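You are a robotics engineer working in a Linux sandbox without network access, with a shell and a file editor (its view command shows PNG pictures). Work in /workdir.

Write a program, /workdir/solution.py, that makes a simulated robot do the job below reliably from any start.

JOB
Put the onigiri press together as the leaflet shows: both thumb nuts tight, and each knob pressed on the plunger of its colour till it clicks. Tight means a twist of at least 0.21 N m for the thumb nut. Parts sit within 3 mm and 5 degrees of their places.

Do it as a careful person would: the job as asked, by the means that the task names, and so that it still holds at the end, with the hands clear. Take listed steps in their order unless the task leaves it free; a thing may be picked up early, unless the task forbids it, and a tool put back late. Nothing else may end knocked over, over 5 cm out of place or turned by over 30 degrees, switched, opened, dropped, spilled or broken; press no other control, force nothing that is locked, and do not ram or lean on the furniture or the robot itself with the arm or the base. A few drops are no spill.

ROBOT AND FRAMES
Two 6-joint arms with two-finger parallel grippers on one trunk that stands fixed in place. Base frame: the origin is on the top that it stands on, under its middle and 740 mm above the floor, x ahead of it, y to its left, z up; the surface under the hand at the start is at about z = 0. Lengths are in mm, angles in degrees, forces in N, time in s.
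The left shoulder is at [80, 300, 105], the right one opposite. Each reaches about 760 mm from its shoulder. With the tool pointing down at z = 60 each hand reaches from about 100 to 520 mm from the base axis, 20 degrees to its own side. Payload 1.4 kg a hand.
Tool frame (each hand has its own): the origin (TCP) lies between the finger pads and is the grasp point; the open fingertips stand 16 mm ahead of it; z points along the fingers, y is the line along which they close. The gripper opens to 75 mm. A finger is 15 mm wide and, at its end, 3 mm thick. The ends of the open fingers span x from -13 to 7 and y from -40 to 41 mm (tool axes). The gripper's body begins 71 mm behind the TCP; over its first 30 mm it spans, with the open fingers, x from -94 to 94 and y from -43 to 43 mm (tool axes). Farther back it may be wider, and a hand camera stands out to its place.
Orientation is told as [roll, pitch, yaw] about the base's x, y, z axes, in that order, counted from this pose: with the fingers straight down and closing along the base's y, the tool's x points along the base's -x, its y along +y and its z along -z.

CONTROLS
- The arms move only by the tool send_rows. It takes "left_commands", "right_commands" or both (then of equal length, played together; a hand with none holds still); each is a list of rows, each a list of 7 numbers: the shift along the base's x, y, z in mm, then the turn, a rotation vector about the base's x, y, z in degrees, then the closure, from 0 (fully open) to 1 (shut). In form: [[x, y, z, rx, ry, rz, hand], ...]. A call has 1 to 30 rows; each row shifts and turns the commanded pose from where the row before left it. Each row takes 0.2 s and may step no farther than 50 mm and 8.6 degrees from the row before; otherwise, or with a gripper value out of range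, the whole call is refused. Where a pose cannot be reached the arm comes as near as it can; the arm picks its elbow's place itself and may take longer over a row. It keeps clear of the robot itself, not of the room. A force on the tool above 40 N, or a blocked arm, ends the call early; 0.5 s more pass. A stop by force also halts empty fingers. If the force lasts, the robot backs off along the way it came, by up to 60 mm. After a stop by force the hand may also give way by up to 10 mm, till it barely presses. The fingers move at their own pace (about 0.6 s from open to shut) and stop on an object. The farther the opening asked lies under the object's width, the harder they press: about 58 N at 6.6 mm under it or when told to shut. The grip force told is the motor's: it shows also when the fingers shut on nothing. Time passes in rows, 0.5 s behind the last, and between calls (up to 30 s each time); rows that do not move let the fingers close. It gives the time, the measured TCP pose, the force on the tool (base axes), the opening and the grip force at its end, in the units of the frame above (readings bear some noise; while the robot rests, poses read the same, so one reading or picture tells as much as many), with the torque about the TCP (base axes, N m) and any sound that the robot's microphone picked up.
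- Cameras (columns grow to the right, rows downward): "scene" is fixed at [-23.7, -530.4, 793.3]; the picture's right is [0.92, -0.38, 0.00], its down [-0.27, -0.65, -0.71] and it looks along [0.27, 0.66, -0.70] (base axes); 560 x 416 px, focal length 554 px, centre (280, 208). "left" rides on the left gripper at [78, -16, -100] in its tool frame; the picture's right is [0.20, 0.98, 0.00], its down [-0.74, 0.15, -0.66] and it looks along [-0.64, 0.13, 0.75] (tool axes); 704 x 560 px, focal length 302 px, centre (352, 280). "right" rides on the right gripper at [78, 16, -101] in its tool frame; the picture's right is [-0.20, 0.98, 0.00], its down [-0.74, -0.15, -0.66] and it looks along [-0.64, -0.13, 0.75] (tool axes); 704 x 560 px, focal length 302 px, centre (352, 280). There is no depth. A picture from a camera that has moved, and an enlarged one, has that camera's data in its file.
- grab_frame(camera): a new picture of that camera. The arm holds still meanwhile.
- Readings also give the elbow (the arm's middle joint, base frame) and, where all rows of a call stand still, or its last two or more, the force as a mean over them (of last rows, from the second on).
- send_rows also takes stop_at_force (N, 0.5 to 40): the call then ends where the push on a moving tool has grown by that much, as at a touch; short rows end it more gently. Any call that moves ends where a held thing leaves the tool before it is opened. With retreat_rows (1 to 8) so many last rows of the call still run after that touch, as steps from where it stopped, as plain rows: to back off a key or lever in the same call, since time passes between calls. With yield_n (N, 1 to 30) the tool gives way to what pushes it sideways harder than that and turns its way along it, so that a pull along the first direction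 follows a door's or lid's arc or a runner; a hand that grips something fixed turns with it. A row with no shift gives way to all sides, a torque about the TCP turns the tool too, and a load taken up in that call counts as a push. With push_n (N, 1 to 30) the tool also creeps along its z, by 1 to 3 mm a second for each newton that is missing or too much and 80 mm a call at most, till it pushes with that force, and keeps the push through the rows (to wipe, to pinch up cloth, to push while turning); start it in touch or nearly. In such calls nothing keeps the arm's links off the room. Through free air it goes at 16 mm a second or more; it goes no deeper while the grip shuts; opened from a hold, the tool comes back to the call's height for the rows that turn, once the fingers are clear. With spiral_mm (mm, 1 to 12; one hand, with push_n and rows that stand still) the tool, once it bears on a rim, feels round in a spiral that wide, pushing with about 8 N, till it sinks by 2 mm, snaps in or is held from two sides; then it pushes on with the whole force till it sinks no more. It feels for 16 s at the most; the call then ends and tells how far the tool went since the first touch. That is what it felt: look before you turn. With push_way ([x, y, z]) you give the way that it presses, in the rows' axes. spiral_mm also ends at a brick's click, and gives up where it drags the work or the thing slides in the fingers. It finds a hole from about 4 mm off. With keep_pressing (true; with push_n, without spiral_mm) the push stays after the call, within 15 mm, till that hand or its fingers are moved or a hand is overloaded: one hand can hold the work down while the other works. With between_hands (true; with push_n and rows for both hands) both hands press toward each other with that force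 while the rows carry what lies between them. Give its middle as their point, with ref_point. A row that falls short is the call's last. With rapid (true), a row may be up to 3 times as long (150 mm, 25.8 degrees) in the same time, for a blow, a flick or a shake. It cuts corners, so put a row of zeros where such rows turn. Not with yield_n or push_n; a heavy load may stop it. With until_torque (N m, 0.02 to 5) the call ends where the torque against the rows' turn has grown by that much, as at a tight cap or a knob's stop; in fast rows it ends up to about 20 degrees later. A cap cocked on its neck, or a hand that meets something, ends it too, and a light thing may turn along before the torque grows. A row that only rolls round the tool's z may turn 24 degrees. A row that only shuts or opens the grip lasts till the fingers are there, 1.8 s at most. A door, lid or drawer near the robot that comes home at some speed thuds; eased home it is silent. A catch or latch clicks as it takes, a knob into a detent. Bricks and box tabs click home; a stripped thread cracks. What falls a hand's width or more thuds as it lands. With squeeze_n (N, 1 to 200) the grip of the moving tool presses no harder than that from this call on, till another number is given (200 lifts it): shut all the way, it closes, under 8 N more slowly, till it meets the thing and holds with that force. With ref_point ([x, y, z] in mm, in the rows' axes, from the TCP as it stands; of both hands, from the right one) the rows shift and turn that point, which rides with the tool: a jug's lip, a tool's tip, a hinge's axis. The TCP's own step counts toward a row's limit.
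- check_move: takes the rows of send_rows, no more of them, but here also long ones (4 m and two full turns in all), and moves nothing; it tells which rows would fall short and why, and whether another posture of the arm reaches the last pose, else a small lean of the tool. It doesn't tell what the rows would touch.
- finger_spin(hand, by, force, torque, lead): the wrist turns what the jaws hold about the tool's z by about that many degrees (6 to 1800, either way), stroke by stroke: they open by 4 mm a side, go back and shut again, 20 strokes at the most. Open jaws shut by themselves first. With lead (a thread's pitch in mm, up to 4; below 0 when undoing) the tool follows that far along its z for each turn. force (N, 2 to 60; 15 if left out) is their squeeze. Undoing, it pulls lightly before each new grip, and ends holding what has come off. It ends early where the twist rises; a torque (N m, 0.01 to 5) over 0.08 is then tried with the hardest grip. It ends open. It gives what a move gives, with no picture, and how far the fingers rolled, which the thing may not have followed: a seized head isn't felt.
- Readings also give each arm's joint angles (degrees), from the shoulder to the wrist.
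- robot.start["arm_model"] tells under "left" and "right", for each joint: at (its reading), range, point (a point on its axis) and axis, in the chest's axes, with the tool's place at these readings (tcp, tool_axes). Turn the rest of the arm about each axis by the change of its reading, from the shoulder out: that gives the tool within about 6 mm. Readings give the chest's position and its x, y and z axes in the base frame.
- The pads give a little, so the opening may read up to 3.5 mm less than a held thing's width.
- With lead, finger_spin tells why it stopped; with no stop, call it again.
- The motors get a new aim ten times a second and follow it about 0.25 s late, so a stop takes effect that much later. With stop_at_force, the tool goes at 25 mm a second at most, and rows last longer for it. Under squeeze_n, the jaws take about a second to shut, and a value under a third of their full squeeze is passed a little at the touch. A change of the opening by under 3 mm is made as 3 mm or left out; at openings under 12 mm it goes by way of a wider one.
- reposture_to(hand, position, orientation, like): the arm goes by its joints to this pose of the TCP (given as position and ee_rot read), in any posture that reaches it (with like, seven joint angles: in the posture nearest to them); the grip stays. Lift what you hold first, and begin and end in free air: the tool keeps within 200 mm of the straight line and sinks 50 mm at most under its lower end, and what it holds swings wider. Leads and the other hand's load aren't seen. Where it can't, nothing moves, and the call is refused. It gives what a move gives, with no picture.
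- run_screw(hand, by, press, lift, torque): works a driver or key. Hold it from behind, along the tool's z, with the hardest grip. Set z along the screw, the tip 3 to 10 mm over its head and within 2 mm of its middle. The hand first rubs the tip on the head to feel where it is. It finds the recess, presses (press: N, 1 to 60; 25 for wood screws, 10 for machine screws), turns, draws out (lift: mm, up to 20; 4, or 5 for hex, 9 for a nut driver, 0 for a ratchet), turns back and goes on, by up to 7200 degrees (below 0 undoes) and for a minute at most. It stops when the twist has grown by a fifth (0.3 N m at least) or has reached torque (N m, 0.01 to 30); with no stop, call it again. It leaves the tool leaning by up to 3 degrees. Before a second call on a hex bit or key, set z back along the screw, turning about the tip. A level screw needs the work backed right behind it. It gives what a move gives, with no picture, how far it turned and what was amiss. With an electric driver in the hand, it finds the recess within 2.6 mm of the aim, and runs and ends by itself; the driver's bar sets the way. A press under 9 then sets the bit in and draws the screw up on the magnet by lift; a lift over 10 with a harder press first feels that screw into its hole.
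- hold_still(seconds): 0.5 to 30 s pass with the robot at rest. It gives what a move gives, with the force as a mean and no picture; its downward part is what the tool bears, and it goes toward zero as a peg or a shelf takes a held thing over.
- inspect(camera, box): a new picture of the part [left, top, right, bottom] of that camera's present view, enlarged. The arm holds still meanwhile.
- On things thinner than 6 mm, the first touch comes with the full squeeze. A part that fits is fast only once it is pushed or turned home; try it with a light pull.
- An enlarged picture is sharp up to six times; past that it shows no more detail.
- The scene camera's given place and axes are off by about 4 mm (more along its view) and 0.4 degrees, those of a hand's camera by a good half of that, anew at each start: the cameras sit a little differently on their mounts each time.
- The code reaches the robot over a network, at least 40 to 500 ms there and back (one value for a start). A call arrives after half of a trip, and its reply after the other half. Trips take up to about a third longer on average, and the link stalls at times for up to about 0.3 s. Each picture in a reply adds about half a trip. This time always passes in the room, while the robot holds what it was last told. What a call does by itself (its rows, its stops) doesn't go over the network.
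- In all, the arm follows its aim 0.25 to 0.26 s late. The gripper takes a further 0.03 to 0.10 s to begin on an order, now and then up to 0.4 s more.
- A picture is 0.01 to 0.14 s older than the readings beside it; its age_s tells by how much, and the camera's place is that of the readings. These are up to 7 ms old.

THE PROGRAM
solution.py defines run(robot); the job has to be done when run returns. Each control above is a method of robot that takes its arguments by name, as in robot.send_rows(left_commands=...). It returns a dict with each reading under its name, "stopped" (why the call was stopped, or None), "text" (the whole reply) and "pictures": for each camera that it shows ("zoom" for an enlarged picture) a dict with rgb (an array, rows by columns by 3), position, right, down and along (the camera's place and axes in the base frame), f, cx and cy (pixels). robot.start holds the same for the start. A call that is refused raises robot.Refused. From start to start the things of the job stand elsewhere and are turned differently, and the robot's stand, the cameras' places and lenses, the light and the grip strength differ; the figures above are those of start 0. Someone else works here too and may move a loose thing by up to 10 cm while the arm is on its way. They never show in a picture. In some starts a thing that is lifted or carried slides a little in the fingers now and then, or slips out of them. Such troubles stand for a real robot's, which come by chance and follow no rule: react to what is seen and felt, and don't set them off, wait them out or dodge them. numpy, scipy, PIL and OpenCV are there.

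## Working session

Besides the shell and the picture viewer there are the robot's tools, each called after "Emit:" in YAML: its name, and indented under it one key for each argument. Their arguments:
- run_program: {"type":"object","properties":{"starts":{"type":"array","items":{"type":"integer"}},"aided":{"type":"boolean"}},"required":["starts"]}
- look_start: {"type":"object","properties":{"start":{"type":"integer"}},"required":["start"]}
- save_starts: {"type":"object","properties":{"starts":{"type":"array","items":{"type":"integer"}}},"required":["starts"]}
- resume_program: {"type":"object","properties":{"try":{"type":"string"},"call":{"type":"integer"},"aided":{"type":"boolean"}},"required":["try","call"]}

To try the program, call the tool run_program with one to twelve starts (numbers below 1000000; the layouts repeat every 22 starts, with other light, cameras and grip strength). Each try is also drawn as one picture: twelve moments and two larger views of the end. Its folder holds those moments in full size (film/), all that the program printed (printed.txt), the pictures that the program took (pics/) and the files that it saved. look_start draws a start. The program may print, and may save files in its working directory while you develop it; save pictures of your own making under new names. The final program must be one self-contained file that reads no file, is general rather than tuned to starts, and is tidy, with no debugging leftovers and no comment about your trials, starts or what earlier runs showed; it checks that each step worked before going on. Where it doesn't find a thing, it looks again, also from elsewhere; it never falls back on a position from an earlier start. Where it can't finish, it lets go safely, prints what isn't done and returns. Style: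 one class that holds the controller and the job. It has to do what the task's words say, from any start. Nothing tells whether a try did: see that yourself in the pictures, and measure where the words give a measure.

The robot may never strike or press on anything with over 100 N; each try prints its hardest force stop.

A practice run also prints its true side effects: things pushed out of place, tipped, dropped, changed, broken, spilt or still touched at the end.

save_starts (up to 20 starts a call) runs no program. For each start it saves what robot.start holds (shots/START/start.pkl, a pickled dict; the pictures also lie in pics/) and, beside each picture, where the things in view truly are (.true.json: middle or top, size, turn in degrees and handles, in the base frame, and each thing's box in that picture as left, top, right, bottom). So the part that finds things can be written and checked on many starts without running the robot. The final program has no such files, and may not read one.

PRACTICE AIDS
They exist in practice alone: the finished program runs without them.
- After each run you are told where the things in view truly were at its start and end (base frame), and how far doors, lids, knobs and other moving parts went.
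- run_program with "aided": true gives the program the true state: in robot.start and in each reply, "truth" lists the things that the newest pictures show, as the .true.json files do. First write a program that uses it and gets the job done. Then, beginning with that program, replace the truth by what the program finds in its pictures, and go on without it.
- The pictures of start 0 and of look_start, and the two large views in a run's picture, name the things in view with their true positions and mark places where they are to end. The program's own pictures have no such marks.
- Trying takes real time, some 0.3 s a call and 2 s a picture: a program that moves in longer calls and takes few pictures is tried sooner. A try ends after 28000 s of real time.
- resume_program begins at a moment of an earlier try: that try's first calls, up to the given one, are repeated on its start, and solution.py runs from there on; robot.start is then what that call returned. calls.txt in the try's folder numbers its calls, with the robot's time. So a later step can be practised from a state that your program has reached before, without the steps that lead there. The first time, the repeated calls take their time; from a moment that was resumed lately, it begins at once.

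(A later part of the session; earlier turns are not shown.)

Emit:
run_program:
  starts: [122,123,124,125,126,127,128,129,130,131,138,143]

```text
start 122: the program ran to its end; ended at 157 s after 68 calls; force stops 0; side effects: none; picture: runs/035_start122/film.png
truly, at the start (base frame, mm): onigiri press base middle [356.0, 397.0, 57.0], turned 85.0 degrees; mould plate middle [468.0, 338.0, 9.0], turned -88.0 degrees; heart ring middle [241.0, 511.0, 18.0], turned -64.0 degrees; heart plunger middle [359.0, 140.0, 45.0], turned -152.0 degrees; triangle ring middle [191.0, 369.0, 18.0], turned -107.0 degrees; triangle plunger middle [160.0, 92.0, 45.0], turned -121.0 degrees; round ring middle [108.0, 181.0, 18.0], turned 23.0 degrees; round plunger middle [205.0, 257.0, 45.0], turned -118.0 degrees; guide bar middle [539.0, 381.0, 6.0], turned -91.0 degrees; pink knob middle [107.0, 528.0, 15.0], turned -21.0 degrees; yellow knob middle [301.0, 588.0, 15.0], turned -136.0 degrees; green knob middle [443.0, 586.0, 15.0], turned -123.0 degrees; thumb nut middle [534.0, 579.0, 9.0], turned 3.0 degrees; thumb nut middle [472.0, 480.0, 9.0], turned 86.0 degrees; bento box middle [370.0, -225.0, 23.0], turned -90.0 degrees; bento lid middle [500.0, -225.0, 20.0], turned -92.0 degrees
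truly, at the end (base frame, mm): onigiri press base middle [356.0, 397.0, 57.0], turned 85.0 degrees; mould plate middle [468.0, 338.0, 9.0], turned -88.0 degrees; heart ring middle [241.0, 511.0, 18.0], turned -64.0 degrees; heart plunger middle [359.0, 140.0, 45.0], turned -152.0 degrees; triangle ring middle [191.0, 369.0, 18.0], turned -107.0 degrees; triangle plunger middle [160.0, 92.0, 45.0], turned -121.0 degrees; round ring middle [108.0, 181.0, 18.0], turned 23.0 degrees; round plunger middle [205.0, 257.0, 45.0], turned -118.0 degrees; guide bar middle [539.0, 381.0, 6.0], turned -91.0 degrees; pink knob middle [107.0, 528.0, 15.0], turned -21.0 degrees; yellow knob middle [301.0, 588.0, 15.0], turned -136.0 degrees; green knob middle [443.0, 586.0, 15.0], turned -123.0 degrees; thumb nut middle [534.0, 579.0, 9.0], turned 3.0 degrees; thumb nut middle [472.0, 480.0, 9.0], turned 86.0 degrees; bento box middle [370.0, -225.0, 23.0], turned -90.0 degrees; green divider middle [320.0, -75.0, 25.0], turned -90.0 degrees
CRASH

start 123: the program ran to its end; ended at 704 s after 568 calls; force stops 0; side effects: none; picture: runs/035_start123/film.png
truly, at the start (base frame, mm): onigiri press base middle [358.0, 347.0, 57.0], turned -87.0 degrees; mould plate middle [468.0, 369.0, 9.0], turned -85.0 degrees; heart ring middle [158.0, 155.0, 18.0], turned 66.0 degrees; heart plunger middle [482.0, 170.0, 45.0], turned -121.0 degrees; triangle ring middle [249.0, 419.0, 18.0], turned -123.0 degrees; triangle plunger middle [153.0, 343.0, 45.0], turned 114.0 degrees; round ring middle [118.0, 428.0, 18.0], turned 26.0 degrees; round plunger middle [267.0, 293.0, 45.0], turned -167.0 degrees; guide bar middle [540.0, 370.0, 6.0], turned -91.0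 degrees; pink knob middle [153.0, 244.0, 15.0], turned -94.0 degrees; yellow knob middle [216.0, 522.0, 15.0], turned 95.0 degrees; green knob middle [325.0, 574.0, 15.0], turned 155.0 degrees; thumb nut middle [150.0, 580.0, 9.0], turned -143.0 degrees; thumb nut middle [452.0, 575.0, 9.0], turned 44.0 degrees; bento box middle [370.0, -225.0, 23.0], turned -90.0 degrees; folded blue t-shirt middle [205.0, 759.0, 30.0], turned -89.0 degrees
truly, at the end (base frame, mm): onigiri press base middle [358.0, 347.0, 57.0], turned -87.0 degrees; mould plate middle [358.0, 348.0, 29.0], turned -87.0 degrees; heart ring middle [355.0, 411.0, 49.0], turned -87.0 degrees; heart plunger middle [355.0, 411.0, 82.0], turned -88.0 degrees; triangle ring middle [356.0, 344.0, 49.0], turned 152.0 degrees; triangle plunger middle [357.0, 343.0, 82.0], turned 152.0 degrees; round ring middle [360.0, 285.0, 49.0], turned 106.0 degrees; round plunger middle [360.0, 284.0, 82.0], turned -173.0 degrees; guide bar middle [240.0, 383.0, 6.0], turned 75.0 degrees; pink knob middle [153.0, 244.0, 15.0], turned -94.0 degrees; yellow knob middle [216.0, 522.0, 15.0], turned 95.0 degrees; green knob middle [325.0, 574.0, 15.0], turned 155.0 degrees; thumb nut middle [150.0, 580.0, 9.0], turned -143.0 degrees; thumb nut middle [452.0, 575.0, 9.0], turned 44.0 degrees; bento box middle [370.0, -225.0, 23.0], turned -90.0 degrees; bento lid middle [500.0, -225.0, 20.0], turned -92.0 degrees
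Trying again, as the guide bar does not lie right in the fingers.
Trying again, as the guide bar does not lie right in the fingers.
Trying again, as the guide bar does not lie right in the fingers.
Trying again, as the guide bar does not lie right in the fingers.
Trying again, as the guide bar does not lie right in the fingers.
Trying again, as the guide bar does not lie right in the fingers.
Trying again, as the guide bar does not lie right in the fingers.
Trying again, as the guide bar does not lie right in the fingers.
Trying again, as the guide bar does not lie right in the fingers.
Trying again, as the guide bar does not lie right in the fingers.
END ['guide bar', 'first thumb nut', 'second thumb nut', 'pink knob', 'yellow knob', 'green knob'] cpu 74

start 124: the program ran to its end; ended at 715 s after 580 calls; force stops 0; side effects: none; picture: runs/035_start124/film.png
truly, at the start (base frame, mm): onigiri press base middle [336.0, 186.0, 57.0], turned -85.0 degrees; mould plate middle [450.0, 195.0, 9.0], turned 92.0 degrees; heart ring middle [230.0, 202.0, 18.0], turned -55.0 degrees; heart plunger middle [261.0, -68.0, 45.0], turned 14.0 degrees; triangle ring middle [200.0, 300.0, 18.0], turned -2.0 degrees; triangle plunger middle [104.0, 95.0, 45.0], turned -60.0 degrees; round ring middle [214.0, 69.0, 18.0], turned 46.0 degrees; round plunger middle [327.0, -91.0, 45.0], turned 92.0 degrees; guide bar middle [527.0, 54.0, 6.0], turned -87.0 degrees; pink knob middle [245.0, 398.0, 15.0], turned -24.0 degrees; yellow knob middle [117.0, 223.0, 15.0], turned 12.0 degrees; green knob middle [354.0, 404.0, 15.0], turned -78.0 degrees; thumb nut middle [525.0, 341.0, 9.0], turned -110.0 degrees; thumb nut middle [461.0, 400.0, 9.0],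 turned -83.0 degrees; green divider middle [320.0, -275.0, 25.0], turned -90.0 degrees; green divider middle [320.0, -235.0, 25.0], turned -90.0 degrees
truly, at the end (base frame, mm): onigiri press base middle [336.0, 186.0, 57.0], turned -85.0 degrees; mould plate middle [335.0, 186.0, 29.0], turned -85.0 degrees; heart ring middle [330.0, 249.0, 49.0], turned -85.0 degrees; heart plunger middle [330.0, 250.0, 82.0], turned -85.0 degrees; triangle ring middle [333.0, 189.0, 49.0], turned 35.0 degrees; triangle plunger middle [338.0, 187.0, 82.0], turned -85.0 degrees; round ring middle [340.0, 124.0, 49.0], turned 28.0 degrees; round plunger middle [340.0, 124.0, 82.0], turned 110.0 degrees; guide bar middle [335.0, 186.0, 97.0], turned -85.0 degrees; pink knob middle [330.0, 250.0, 128.0], turned -78.0 degrees; yellow knob middle [334.0, 187.0, 128.0], turned -103.0 degrees; green knob middle [340.0, 124.0, 128.0], turned -131.0 degrees; thumb nut middle [326.0, 302.0, 111.0], turned -152.0 degrees; thumb nut middle [346.0, 70.0, 111.0], turned 164.0 degrees; pink band middle [240.0, -390.0, 50.0], turned -90.0 degrees; bento box middle [370.0, -425.0, 23.0], turned -90.0 degrees
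END [] cpu 51

start 125: the program ran to its end; ended at 1041 s after 825 calls; force stops 0; side effects: none; picture: runs/035_start125/film.png
truly, at the start (base frame, mm): onigiri press base middle [338.0, 345.0, 57.0], turned -88.0 degrees; mould plate middle [460.0, 371.0, 9.0], turned -98.0 degrees; heart ring middle [224.0, 569.0, 18.0], turned -33.0 degrees; heart plunger middle [102.0, 150.0, 45.0], turned 8.0 degrees; triangle ring middle [225.0, 331.0, 18.0], turned -99.0 degrees; triangle plunger middle [509.0, 187.0, 45.0], turned 177.0 degrees; round ring middle [372.0, 129.0, 18.0], turned -56.0 degrees; round plunger middle [181.0, 220.0, 45.0], turned 118.0 degrees; guide bar middle [540.0, 370.0, 6.0], turned -91.0 degrees; pink knob middle [136.0, 482.0, 15.0], turned 4.0 degrees; yellow knob middle [470.0, 507.0, 15.0], turned 94.0 degrees; green knob middle [317.0, 519.0, 15.0], turned 8.0 degrees; thumb nut middle [163.0, 423.0, 9.0], turned -162.0 degrees; thumb nut middle [466.0, 567.0, 9.0], turned -28.0 degrees; bento box middle [370.0, -225.0, 23.0], turned -90.0 degrees; folded blue t-shirt middle [205.0, 759.0, 30.0], turned -89.0 degrees
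truly, at the end (base frame, mm): onigiri press base middle [338.0, 345.0, 57.0], turned -88.0 degrees; mould plate middle [338.0, 345.0, 29.0], turned -88.0 degrees; heart ring middle [336.0, 408.0, 49.0], turned -88.0 degrees; heart plunger middle [336.0, 407.0, 82.0], turned -88.0 degrees; triangle ring middle [341.0, 346.0, 49.0], turned -88.0 degrees; triangle plunger middle [336.0, 341.0, 82.0], turned 152.0 degrees; round ring middle [340.0, 283.0, 49.0], turned 53.0 degrees; round plunger middle [341.0, 283.0, 82.0], turned 119.0 degrees; guide bar middle [338.0, 345.0, 97.0], turned 92.0 degrees; pink knob middle [337.0, 407.0, 128.0], turned -73.0 degrees; yellow knob middle [338.0, 345.0, 128.0], turned 78.0 degrees; green knob middle [341.0, 283.0, 128.0], turned 132.0 degrees; thumb nut middle [334.0, 461.0, 111.0], turned -156.0 degrees; thumb nut middle [341.0, 229.0, 111.0], turned -112.0 degrees; bento box middle [370.0, -225.0, 23.0], turned -90.0 degrees; bento lid middle [500.0, -225.0, 20.0], turned -92.0 degrees
Trying again, as the guide bar does not lie right in the fingers.
Trying again, as the guide bar does not lie right in the fingers.
Trying again, as the guide bar does not lie right in the fingers.
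Trying again, as the guide bar does not lie right in the fingers.
Trying again, as the guide bar does not lie right in the fingers.
Trying again, as the guide bar does not lie right in the fingers.
Trying again, as the guide bar does not lie right in the fingers.
END [] cpu 81

start 126: the program ran to its end; ended at 860 s after 572 calls; force stops 0; side effects: none; picture: runs/035_start126/film.png
truly, at the start (base frame, mm): onigiri press base middle [350.0, 170.0, 57.0], turned -90.0 degrees; mould plate middle [473.0, 30.0, 9.0], turned 88.0 degrees; heart ring middle [353.0, -65.0, 18.0], turned 103.0 degrees; heart plunger middle [225.0, 259.0, 45.0], turned -34.0 degrees; triangle ring middle [171.0, 172.0, 18.0], turned 160.0 degrees; triangle plunger middle [191.0, -160.0, 45.0], turned -149.0 degrees; round ring middle [179.0, -43.0, 18.0], turned 35.0 degrees; round plunger middle [222.0, 69.0, 45.0], turned -122.0 degrees; guide bar middle [540.0, 170.0, 6.0], turned -91.0 degrees; pink knob middle [456.0, 319.0, 15.0], turned 78.0 degrees; yellow knob middle [325.0, 366.0, 15.0], turned 55.0 degrees; green knob middle [252.0, 337.0, 15.0], turned -51.0 degrees; thumb nut middle [273.0, 130.0, 9.0], turned -93.0 degrees; thumb nut middle [140.0, 291.0, 9.0], turned -178.0 degrees; green divider middle [320.0, -275.0, 25.0], turned -90.0 degrees; green divider middle [320.0, -235.0, 25.0], turned -90.0 degrees
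truly, at the end (base frame, mm): onigiri press base middle [350.0, 170.0, 57.0], turned -90.0 degrees; mould plate middle [349.0, 170.0, 29.0], turned -90.0 degrees; heart ring middle [349.0, 233.0, 49.0], turned -91.0 degrees; heart plunger middle [349.0, 233.0, 82.0], turned -90.0 degrees; triangle ring middle [347.0, 167.0, 49.0], turned 150.0 degrees; triangle plunger middle [353.0, 170.0, 82.0], turned -90.0 degrees; round ring middle [350.0, 106.0, 49.0], turned -178.0 degrees; round plunger middle [349.0, 106.0, 82.0], turned -92.0 degrees; guide bar middle [350.0, 169.0, 97.0], turned -90.0 degrees; pink knob middle [350.0, 233.0, 128.0], turned 94.0 degrees; yellow knob middle [349.0, 170.0, 128.0], turned 11.0 degrees; green knob middle [349.0, 106.0, 128.0], turned -112.0 degrees; thumb nut middle [350.0, 286.0, 111.0], turned 159.0 degrees; thumb nut middle [349.0, 54.0, 111.0], turned -18.0 degrees; pink band middle [240.0, -390.0, 50.0], turned -90.0 degrees; bento box middle [370.0, -425.0, 23.0], turned -90.0 degrees
END [] cpu 54

start 127: the program ran to its end; ended at 1025 s after 865 calls; force stops 0; side effects: none; picture: runs/035_start127/film.png
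truly, at the start (base frame, mm): onigiri press base middle [356.0, 252.0, 57.0], turned -92.0 degrees; mould plate middle [475.0, 213.0, 9.0], turned -92.0 degrees; heart ring middle [229.0, 188.0, 18.0], turned 175.0 degrees; heart plunger middle [323.0, 43.0, 45.0], turned 148.0 degrees; triangle ring middle [151.0, -31.0, 18.0], turned 62.0 degrees; triangle plunger middle [234.0, 291.0, 45.0], turned -167.0 degrees; round ring middle [209.0, 103.0, 18.0], turned 155.0 degrees; round plunger middle [489.0, 9.0, 45.0], turned 3.0 degrees; guide bar middle [540.0, 220.0, 6.0], turned -91.0 degrees; pink knob middle [260.0, 372.0, 15.0], turned -93.0 degrees; yellow knob middle [167.0, 306.0, 15.0], turned 55.0 degrees; green knob middle [536.0, 443.0, 15.0], turned 172.0 degrees; thumb nut middle [461.0, 367.0, 9.0], turned -148.0 degrees; thumb nut middle [274.0, 454.0, 9.0], turned 17.0 degrees; bento box middle [370.0, -375.0, 23.0], turned -90.0 degrees; green divider middle [320.0, -225.0, 25.0], turned -90.0 degrees
truly, at the end (base frame, mm): onigiri press base middle [355.0, 252.0, 57.0], turned -92.0 degrees; mould plate middle [355.0, 252.0, 29.0], turned -92.0 degrees; heart ring middle [358.0, 315.0, 49.0], turned -92.0 degrees; heart plunger middle [357.0, 315.0, 82.0], turned -92.0 degrees; triangle ring middle [353.0, 256.0, 49.0], turned 28.0 degrees; triangle plunger middle [353.0, 249.0, 82.0], turned 148.0 degrees; round ring middle [352.0, 189.0, 49.0], turned -77.0 degrees; round plunger middle [352.0, 189.0, 82.0], turned 21.0 degrees; guide bar middle [355.0, 252.0, 97.0], turned 87.0 degrees; pink knob middle [358.0, 315.0, 128.0], turned -160.0 degrees; yellow knob middle [356.0, 253.0, 128.0], turned -112.0 degrees; green knob middle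 [352.0, 189.0, 128.0], turned 138.0 degrees; thumb nut middle [360.0, 368.0, 111.0], turned 156.0 degrees; thumb nut middle [351.0, 136.0, 111.0], turned -70.0 degrees; pink band middle [240.0, -340.0, 50.0], turned -90.0 degrees; bento box middle [370.0, -375.0, 23.0], turned -90.0 degrees
Trying again, as the guide bar does not lie right in the fingers.
Trying again, as the guide bar does not lie right in the fingers.
Trying again, as the guide bar does not lie right in the fingers.
Trying again, as the guide bar does not lie right in the fingers.
Trying again, as the guide bar does not lie right in the fingers.
Trying again, as the guide bar does not lie right in the fingers.
Trying again, as the guide bar does not lie right in the fingers.
END [] cpu 85

start 128: the program ran to its end; ended at 887 s after 639 calls; force stops 0; side effects: none; picture: runs/035_start128/film.png
truly, at the start (base frame, mm): onigiri press base middle [317.0, 346.0, 57.0], turned -86.0 degrees; mould plate middle [457.0, 300.0, 9.0], turned 92.0 degrees; heart ring middle [169.0, 326.0, 18.0], turned -129.0 degrees; heart plunger middle [124.0, 121.0, 45.0], turned -87.0 degrees; triangle ring middle [316.0, 556.0, 18.0], turned 56.0 degrees; triangle plunger middle [217.0, 218.0, 45.0], turned -105.0 degrees; round ring middle [275.0, 119.0, 18.0], turned -81.0 degrees; round plunger middle [418.0, 146.0, 45.0], turned 142.0 degrees; guide bar middle [540.0, 370.0, 6.0], turned -91.0 degrees; pink knob middle [460.0, 499.0, 15.0], turned 90.0 degrees; yellow knob middle [171.0, 456.0, 15.0], turned 29.0 degrees; green knob middle [245.0, 598.0, 15.0], turned 167.0 degrees; thumb nut middle [201.0, 531.0, 9.0], turned -135.0 degrees; thumb nut middle [438.0, 584.0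, 9.0], turned -136.0 degrees; bento box middle [370.0, -225.0, 23.0], turned -90.0 degrees; bento lid middle [500.0, -225.0, 20.0], turned -92.0 degrees
truly, at the end (base frame, mm): onigiri press base middle [317.0, 346.0, 57.0], turned -86.0 degrees; mould plate middle [317.0, 346.0, 29.0], turned -86.0 degrees; heart ring middle [312.0, 409.0, 49.0], turned -86.0 degrees; heart plunger middle [312.0, 409.0, 82.0], turned -86.0 degrees; triangle ring middle [321.0, 347.0, 49.0], turned -86.0 degrees; triangle plunger middle [320.0, 347.0, 82.0], turned -86.0 degrees; round ring middle [321.0, 284.0, 49.0], turned 41.0 degrees; round plunger middle [321.0, 284.0, 82.0], turned 174.0 degrees; guide bar middle [317.0, 347.0, 97.0], turned -86.0 degrees; pink knob middle [312.0, 409.0, 128.0], turned 79.0 degrees; yellow knob middle [316.0, 347.0, 128.0], turned -39.0 degrees; green knob middle [321.0, 284.0, 128.0], turned 98.0 degrees; thumb nut middle [325.0, 231.0, 111.0], turned 116.0 degrees; thumb nut middle [309.0, 462.0, 111.0], turned -150.0 degrees; bento box middle [370.0, -225.0, 23.0], turned -90.0 degrees; bento lid middle [500.0, -225.0, 20.0], turned -92.0 degrees
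END [] cpu 70

start 129: the program ran to its end; ended at 799 s after 609 calls; force stops 0; side effects: none; picture: runs/035_start129/film.png
truly, at the start (base frame, mm): onigiri press base middle [360.0, 195.0, 57.0], turned -87.0 degrees; mould plate middle [467.0, 95.0, 9.0], turned -89.0 degrees; heart ring middle [115.0, 70.0, 18.0], turned 164.0 degrees; heart plunger middle [217.0, 62.0, 45.0], turned 156.0 degrees; triangle ring middle [135.0, 214.0, 18.0], turned -161.0 degrees; triangle plunger middle [380.0, -15.0, 45.0], turned -137.0 degrees; round ring middle [190.0, -70.0, 18.0], turned 151.0 degrees; round plunger middle [298.0, -81.0, 45.0], turned 80.0 degrees; guide bar middle [535.0, 188.0, 6.0], turned -91.0 degrees; pink knob middle [201.0, 385.0, 15.0], turned -27.0 degrees; yellow knob middle [506.0, 373.0, 15.0], turned -125.0 degrees; green knob middle [199.0, 318.0, 15.0], turned -169.0 degrees; thumb nut middle [394.0, 389.0, 9.0], turned 132.0 degrees; thumb nut middle [465.0, 312.0, 9.0], turned -144.0 degrees; green divider middle [320.0, -275.0, 25.0], turned -90.0 degrees; green divider middle [320.0, -235.0, 25.0], turned -90.0 degrees
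truly, at the end (base frame, mm): onigiri press base middle [360.0, 195.0, 57.0], turned -87.0 degrees; mould plate middle [361.0, 196.0, 29.0], turned -87.0 degrees; heart ring middle [356.0, 258.0, 49.0], turned -87.0 degrees; heart plunger middle [357.0, 258.0, 82.0], turned -87.0 degrees; triangle ring middle [359.0, 192.0, 49.0], turned 153.0 degrees; triangle plunger middle [366.0, 196.0, 82.0], turned -87.0 degrees; round ring middle [364.0, 133.0, 49.0], turned -53.0 degrees; round plunger middle [365.0, 133.0, 82.0], turned 108.0 degrees; guide bar middle [361.0, 195.0, 97.0], turned -87.0 degrees; pink knob middle [357.0, 258.0, 128.0], turned -94.0 degrees; yellow knob middle [362.0, 196.0, 128.0], turned -152.0 degrees; green knob middle [365.0, 133.0, 128.0], turned 117.0 degrees; thumb nut middle [354.0, 311.0, 111.0], turned 72.0 degrees; thumb nut middle [367.0, 80.0, 111.0], turned 116.0 degrees; pink band middle [240.0, -390.0, 50.0], turned -90.0 degrees; bento box middle [370.0, -425.0, 23.0], turned -90.0 degrees
END [] cpu 56

start 130: the program ran to its end; ended at 807 s after 608 calls; force stops 0; side effects: none; picture: runs/035_start130/film.png
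truly, at the start (base frame, mm): onigiri press base middle [345.0, 168.0, 57.0], turned -93.0 degrees; mould plate middle [461.0, 152.0, 9.0], turned -82.0 degrees; heart ring middle [168.0, 334.0, 18.0], turned -120.0 degrees; heart plunger middle [223.0, 214.0, 45.0], turned 128.0 degrees; triangle ring middle [222.0, 18.0, 18.0], turned 137.0 degrees; triangle plunger middle [522.0, -37.0, 45.0], turned -89.0 degrees; round ring middle [169.0, -99.0, 18.0], turned 126.0 degrees; round plunger middle [392.0, -82.0, 45.0], turned -90.0 degrees; guide bar middle [541.0, 192.0, 6.0], turned -91.0 degrees; pink knob middle [237.0, 377.0, 15.0], turned -72.0 degrees; yellow knob middle [514.0, 365.0, 15.0], turned -102.0 degrees; green knob middle [246.0, 295.0, 15.0], turned -98.0 degrees; thumb nut middle [435.0, 320.0, 9.0], turned 83.0 degrees; thumb nut middle [581.0, 428.0, 9.0], turned 45.0 degrees; green divider middle [320.0, -275.0, 25.0], turned -90.0 degrees; green divider middle [320.0, -235.0, 25.0], turned -90.0 degrees
truly, at the end (base frame, mm): onigiri press base middle [345.0, 168.0, 57.0], turned -93.0 degrees; mould plate middle [345.0, 169.0, 29.0], turned -93.0 degrees; heart ring middle [348.0, 232.0, 49.0], turned -93.0 degrees; heart plunger middle [348.0, 232.0, 82.0], turned -93.0 degrees; triangle ring middle [344.0, 165.0, 49.0], turned 147.0 degrees; triangle plunger middle [351.0, 168.0, 82.0], turned -93.0 degrees; round ring middle [341.0, 106.0, 49.0], turned -90.0 degrees; round plunger middle [342.0, 105.0, 82.0], turned -77.0 degrees; guide bar middle [346.0, 168.0, 97.0], turned -93.0 degrees; pink knob middle [348.0, 232.0, 128.0], turned -133.0 degrees; yellow knob middle [347.0, 168.0, 128.0], turned -119.0 degrees; green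 knob middle [342.0, 105.0, 128.0], turned 166.0 degrees; thumb nut middle [351.0, 284.0, 111.0], turned 66.0 degrees; thumb nut middle [339.0, 53.0, 111.0], turned -22.0 degrees; pink band middle [240.0, -390.0, 50.0], turned -90.0 degrees; bento box middle [370.0, -425.0, 23.0], turned -90.0 degrees
END [] cpu 53

start 131: the program ran to its end; ended at 857 s after 667 calls; force stops 0; side effects: none; picture: runs/035_start131/film.png
truly, at the start (base frame, mm): onigiri press base middle [367.0, 483.0, 57.0], turned -91.0 degrees; mould plate middle [467.0, 501.0, 9.0], turned -92.0 degrees; heart ring middle [243.0, 537.0, 18.0], turned -7.0 degrees; heart plunger middle [261.0, 635.0, 45.0], turned 150.0 degrees; triangle ring middle [210.0, 329.0, 18.0], turned 101.0 degrees; triangle plunger middle [416.0, 265.0, 45.0], turned 108.0 degrees; round ring middle [327.0, 237.0, 18.0], turned 83.0 degrees; round plunger middle [127.0, 367.0, 45.0], turned 99.0 degrees; guide bar middle [540.0, 470.0, 6.0], turned -91.0 degrees; pink knob middle [112.0, 525.0, 15.0], turned 33.0 degrees; yellow knob middle [493.0, 670.0, 15.0], turned 62.0 degrees; green knob middle [414.0, 670.0, 15.0], turned -129.0 degrees; thumb nut middle [258.0, 420.0, 9.0], turned -171.0 degrees; thumb nut middle [91.0, 660.0, 9.0], turned 164.0 degrees; bento box middle [370.0, -125.0, 23.0], turned -90.0 degrees; bento lid middle [500.0, -125.0, 20.0], turned -92.0 degrees
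truly, at the end (base frame, mm): onigiri press base middle [367.0, 483.0, 57.0], turned -91.0 degrees; mould plate middle [367.0, 483.0, 29.0], turned -92.0 degrees; heart ring middle [369.0, 546.0, 49.0], turned -92.0 degrees; heart plunger middle [368.0, 546.0, 82.0], turned -92.0 degrees; triangle ring middle [364.0, 479.0, 49.0], turned 149.0 degrees; triangle plunger middle [365.0, 479.0, 82.0], turned 153.0 degrees; round ring middle [365.0, 420.0, 49.0], turned -154.0 degrees; round plunger middle [366.0, 420.0, 82.0], turned -55.0 degrees; guide bar middle [367.0, 483.0, 97.0], turned 89.0 degrees; pink knob middle [368.0, 546.0, 128.0], turned 4.0 degrees; yellow knob middle [367.0, 482.0, 128.0], turned 40.0 degrees; green knob middle [366.0, 420.0, 128.0], turned -134.0 degrees; thumb nut middle [365.0, 367.0, 111.0], turned 112.0 degrees; thumb nut middle [369.0, 599.0, 111.0], turned 62.0 degrees; bento box middle [370.0, -125.0, 23.0], turned -90.0 degrees; bento lid middle [500.0, -125.0, 20.0], turned -92.0 degrees
Trying again, as the guide bar does not go into its place.
END [] cpu 58

start 138: the program ran to its end; ended at 891 s after 595 calls; force stops 0; side effects: none; picture: runs/035_start138/film.png
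truly, at the start (base frame, mm): onigiri press base middle [357.0, 344.0, 57.0], turned -97.0 degrees; mould plate middle [469.0, 393.0, 9.0], turned -93.0 degrees; heart ring middle [150.0, 489.0, 18.0], turned -68.0 degrees; heart plunger middle [298.0, 132.0, 45.0], turned -120.0 degrees; triangle ring middle [216.0, 292.0, 18.0], turned -127.0 degrees; triangle plunger middle [499.0, 134.0, 45.0], turned -119.0 degrees; round ring middle [148.0, 140.0, 18.0], turned -59.0 degrees; round plunger middle [240.0, 410.0, 45.0], turned 170.0 degrees; guide bar middle [540.0, 370.0, 6.0], turned -91.0 degrees; pink knob middle [69.0, 564.0, 15.0], turned 20.0 degrees; yellow knob middle [244.0, 568.0, 15.0], turned -159.0 degrees; green knob middle [179.0, 410.0, 15.0], turned -150.0 degrees; thumb nut middle [425.0, 611.0, 9.0], turned -179.0 degrees; thumb nut middle [320.0, 563.0, 9.0], turned -126.0 degrees; bento box middle [370.0, -225.0, 23.0], turned -90.0 degrees; folded blue t-shirt middle [205.0, 759.0, 30.0], turned -89.0 degrees
truly, at the end (base frame, mm): onigiri press base middle [356.0, 344.0, 57.0], turned -97.0 degrees; mould plate middle [356.0, 345.0, 29.0], turned -97.0 degrees; heart ring middle [363.0, 408.0, 49.0], turned -96.0 degrees; heart plunger middle [363.0, 408.0, 82.0], turned -96.0 degrees; triangle ring middle [355.0, 349.0, 49.0], turned 23.0 degrees; triangle plunger middle [360.0, 345.0, 82.0], turned -96.0 degrees; round ring middle [348.0, 282.0, 49.0], turned 71.0 degrees; round plunger middle [349.0, 282.0, 82.0], turned 132.0 degrees; guide bar middle [357.0, 345.0, 97.0], turned -97.0 degrees; pink knob middle [363.0, 408.0, 128.0], turned -53.0 degrees; yellow knob middle [356.0, 345.0, 128.0], turned 155.0 degrees;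 green knob middle [349.0, 282.0, 128.0], turned 131.0 degrees; thumb nut middle [343.0, 229.0, 111.0], turned 104.0 degrees; thumb nut middle [370.0, 460.0, 111.0], turned -163.0 degrees; bento box middle [370.0, -225.0, 23.0], turned -90.0 degrees; bento lid middle [500.0, -225.0, 20.0], turned -92.0 degrees
END [] cpu 58

start 143: the program ran to its end; ended at 930 s after 678 calls; force stops 0; side effects: none; picture: runs/035_start143/film.png
truly, at the start (base frame, mm): onigiri press base middle [360.0, 513.0, 57.0], turned -89.0 degrees; mould plate middle [467.0, 475.0, 9.0], turned -88.0 degrees; heart ring middle [233.0, 554.0, 18.0], turned -172.0 degrees; heart plunger middle [280.0, 212.0, 45.0], turned -177.0 degrees; triangle ring middle [158.0, 382.0, 18.0], turned -144.0 degrees; triangle plunger middle [197.0, 291.0, 45.0], turned -38.0 degrees; round ring middle [372.0, 227.0, 18.0], turned -85.0 degrees; round plunger middle [449.0, 293.0, 45.0], turned -163.0 degrees; guide bar middle [540.0, 470.0, 6.0], turned -91.0 degrees; pink knob middle [198.0, 637.0, 15.0], turned 158.0 degrees; yellow knob middle [248.0, 446.0, 15.0], turned -29.0 degrees; green knob middle [505.0, 641.0, 15.0], turned 178.0 degrees; thumb nut middle [60.0, 514.0, 9.0], turned -156.0 degrees; thumb nut middle [361.0, 696.0, 9.0], turned 90.0 degrees; bento box middle [370.0, -125.0, 23.0], turned -90.0 degrees; bento lid middle [500.0, -125.0, 20.0], turned -92.0 degrees
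truly, at the end (base frame, mm): onigiri press base middle [360.0, 513.0, 57.0], turned -89.0 degrees; mould plate middle [361.0, 513.0, 29.0], turned -89.0 degrees; heart ring middle [358.0, 576.0, 49.0], turned -89.0 degrees; heart plunger middle [358.0, 576.0, 82.0], turned -88.0 degrees; triangle ring middle [358.0, 510.0, 49.0], turned 151.0 degrees; triangle plunger middle [364.0, 514.0, 82.0], turned -88.0 degrees; round ring middle [362.0, 451.0, 49.0], turned 7.0 degrees; round plunger middle [363.0, 451.0, 82.0], turned -147.0 degrees; guide bar middle [360.0, 513.0, 97.0], turned -89.0 degrees; pink knob middle [358.0, 576.0, 128.0], turned 146.0 degrees; yellow knob middle [360.0, 514.0, 128.0], turned -13.0 degrees; green knob middle [363.0, 451.0, 128.0], turned 149.0 degrees; thumb nut middle [363.0, 397.0, 111.0], turned 112.0 degrees; thumb nut middle [357.0, 629.0, 111.0], turned -153.0 degrees; bento box middle [370.0, -125.0, 23.0], turned -90.0 degrees; bento lid middle [500.0, -125.0, 20.0], turned -92.0 degrees
END [] cpu 62
```

```bash
cd /workdir; ls s; wc -l s/*; tail -30 runs/035_start122/log.txt
```

```text
a_geom.py
b_models.py
c_vision.py
d_arm.py
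e_room.py
f_belief.py
g_motion.py
h_fallen.py
h_handle.py
i_job.py
y_run.py
z_dev.py
   101 s/a_geom.py
   187 s/b_models.py
   352 s/c_vision.py
   102 s/d_arm.py
   119 s/e_room.py
   282 s/f_belief.py
   285 s/g_motion.py
    94 s/h_fallen.py
   308 s/h_handle.py
   318 s/i_job.py
     4 s/y_run.py
    59 s/z_dev.py
  2211 total
[63 t143] lag [ 0.9   0.22 -1.25  0.01  0.   -0.88]
[64 t143]   look x1.0 0.5s pinkno q0.71 v1.0
[65 t151] lag [-1.41 -1.7   2.39  0.48 -0.16  0.21]
[66 t151]   look x1.0 0.4s 
[67 t157] lag [-0.06 -1.08  1.63 -0.36 -0.05 -0.34]
[68 t157]   look x1.0 0.5s triplu q0.75 v0.5; rourin? q0.63 v0.8; rourin? q0.74 v0.8
[68 t157] Traceback (most recent call last):
  File "solution.py", line 2212, in run
    a.begin(); LOG('survey', len(a.known()), len(a.visited)); a.checkpoint('survey')
    ~~~~~~~^^
  File "solution.py", line 2087, in begin
    raise Trouble('the base is not to be found')
RuntimeError: the base is not to be found

[68 t157] CHECKPOINT error call 68
[68 t157]      base hint [356.7  391.76   0.    -0.    -0.   -95.71]
[68 t157]      mould plate sure [470.21 328.93  -0.06   0.11  -0.04 -88.84]
[68 t157]      guide bar sure [541.41 371.65   0.05  -0.09  -0.22  88.27]
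[68 t157]      heart ring sure [245.62 505.27  -0.03  -0.03   0.03 -65.1 ]
[68 t157]      heart plunger sure [ 359.05  132.1     0.05    0.1    -0.   -152.83]
[68 t157]      pink knob sure [110.27 524.51  -0.     0.    -0.    -1.73]
[68 t157]      triangle ring sure [188.91 364.76  -0.07   0.06   0.    12.1 ]
[68 t157]      triangle plunger sure [154.84  87.93   0.01   0.03   0.02  -1.97]
[68 t157]      yellow knob sure [305.81 582.49   0.    -0.     0.     0.62]
[68 t157]      round ring hint [108.37 175.42   0.     0.     0.     0.32]
[68 t157]      round plunger sure [205.81 251.4    0.12   0.02   0.03   2.13]
[68 t157]      green knob sure [448.17 578.61  -0.01   0.    -0.     0.37]
[68 t157]      first thumb nut hint [538.1  571.22   0.     0.     0.    14.74]
[68 t157]      second thumb nut sure [475.96 471.62  -0.02   0.01  -0.    -3.79]
[68 t157]     errors [-0.28 -0.11  0.17 -1.8  -3.47 -0.27  0.07  0.04  0.14 -3.41  0.58  0.09  0.5  -0.58  0.02  0.04 -0.    0.02  0.02  0.03 -0.02] cam [-1.54  1.43 -3.79 -0.11 -0.05 -0.02]
```

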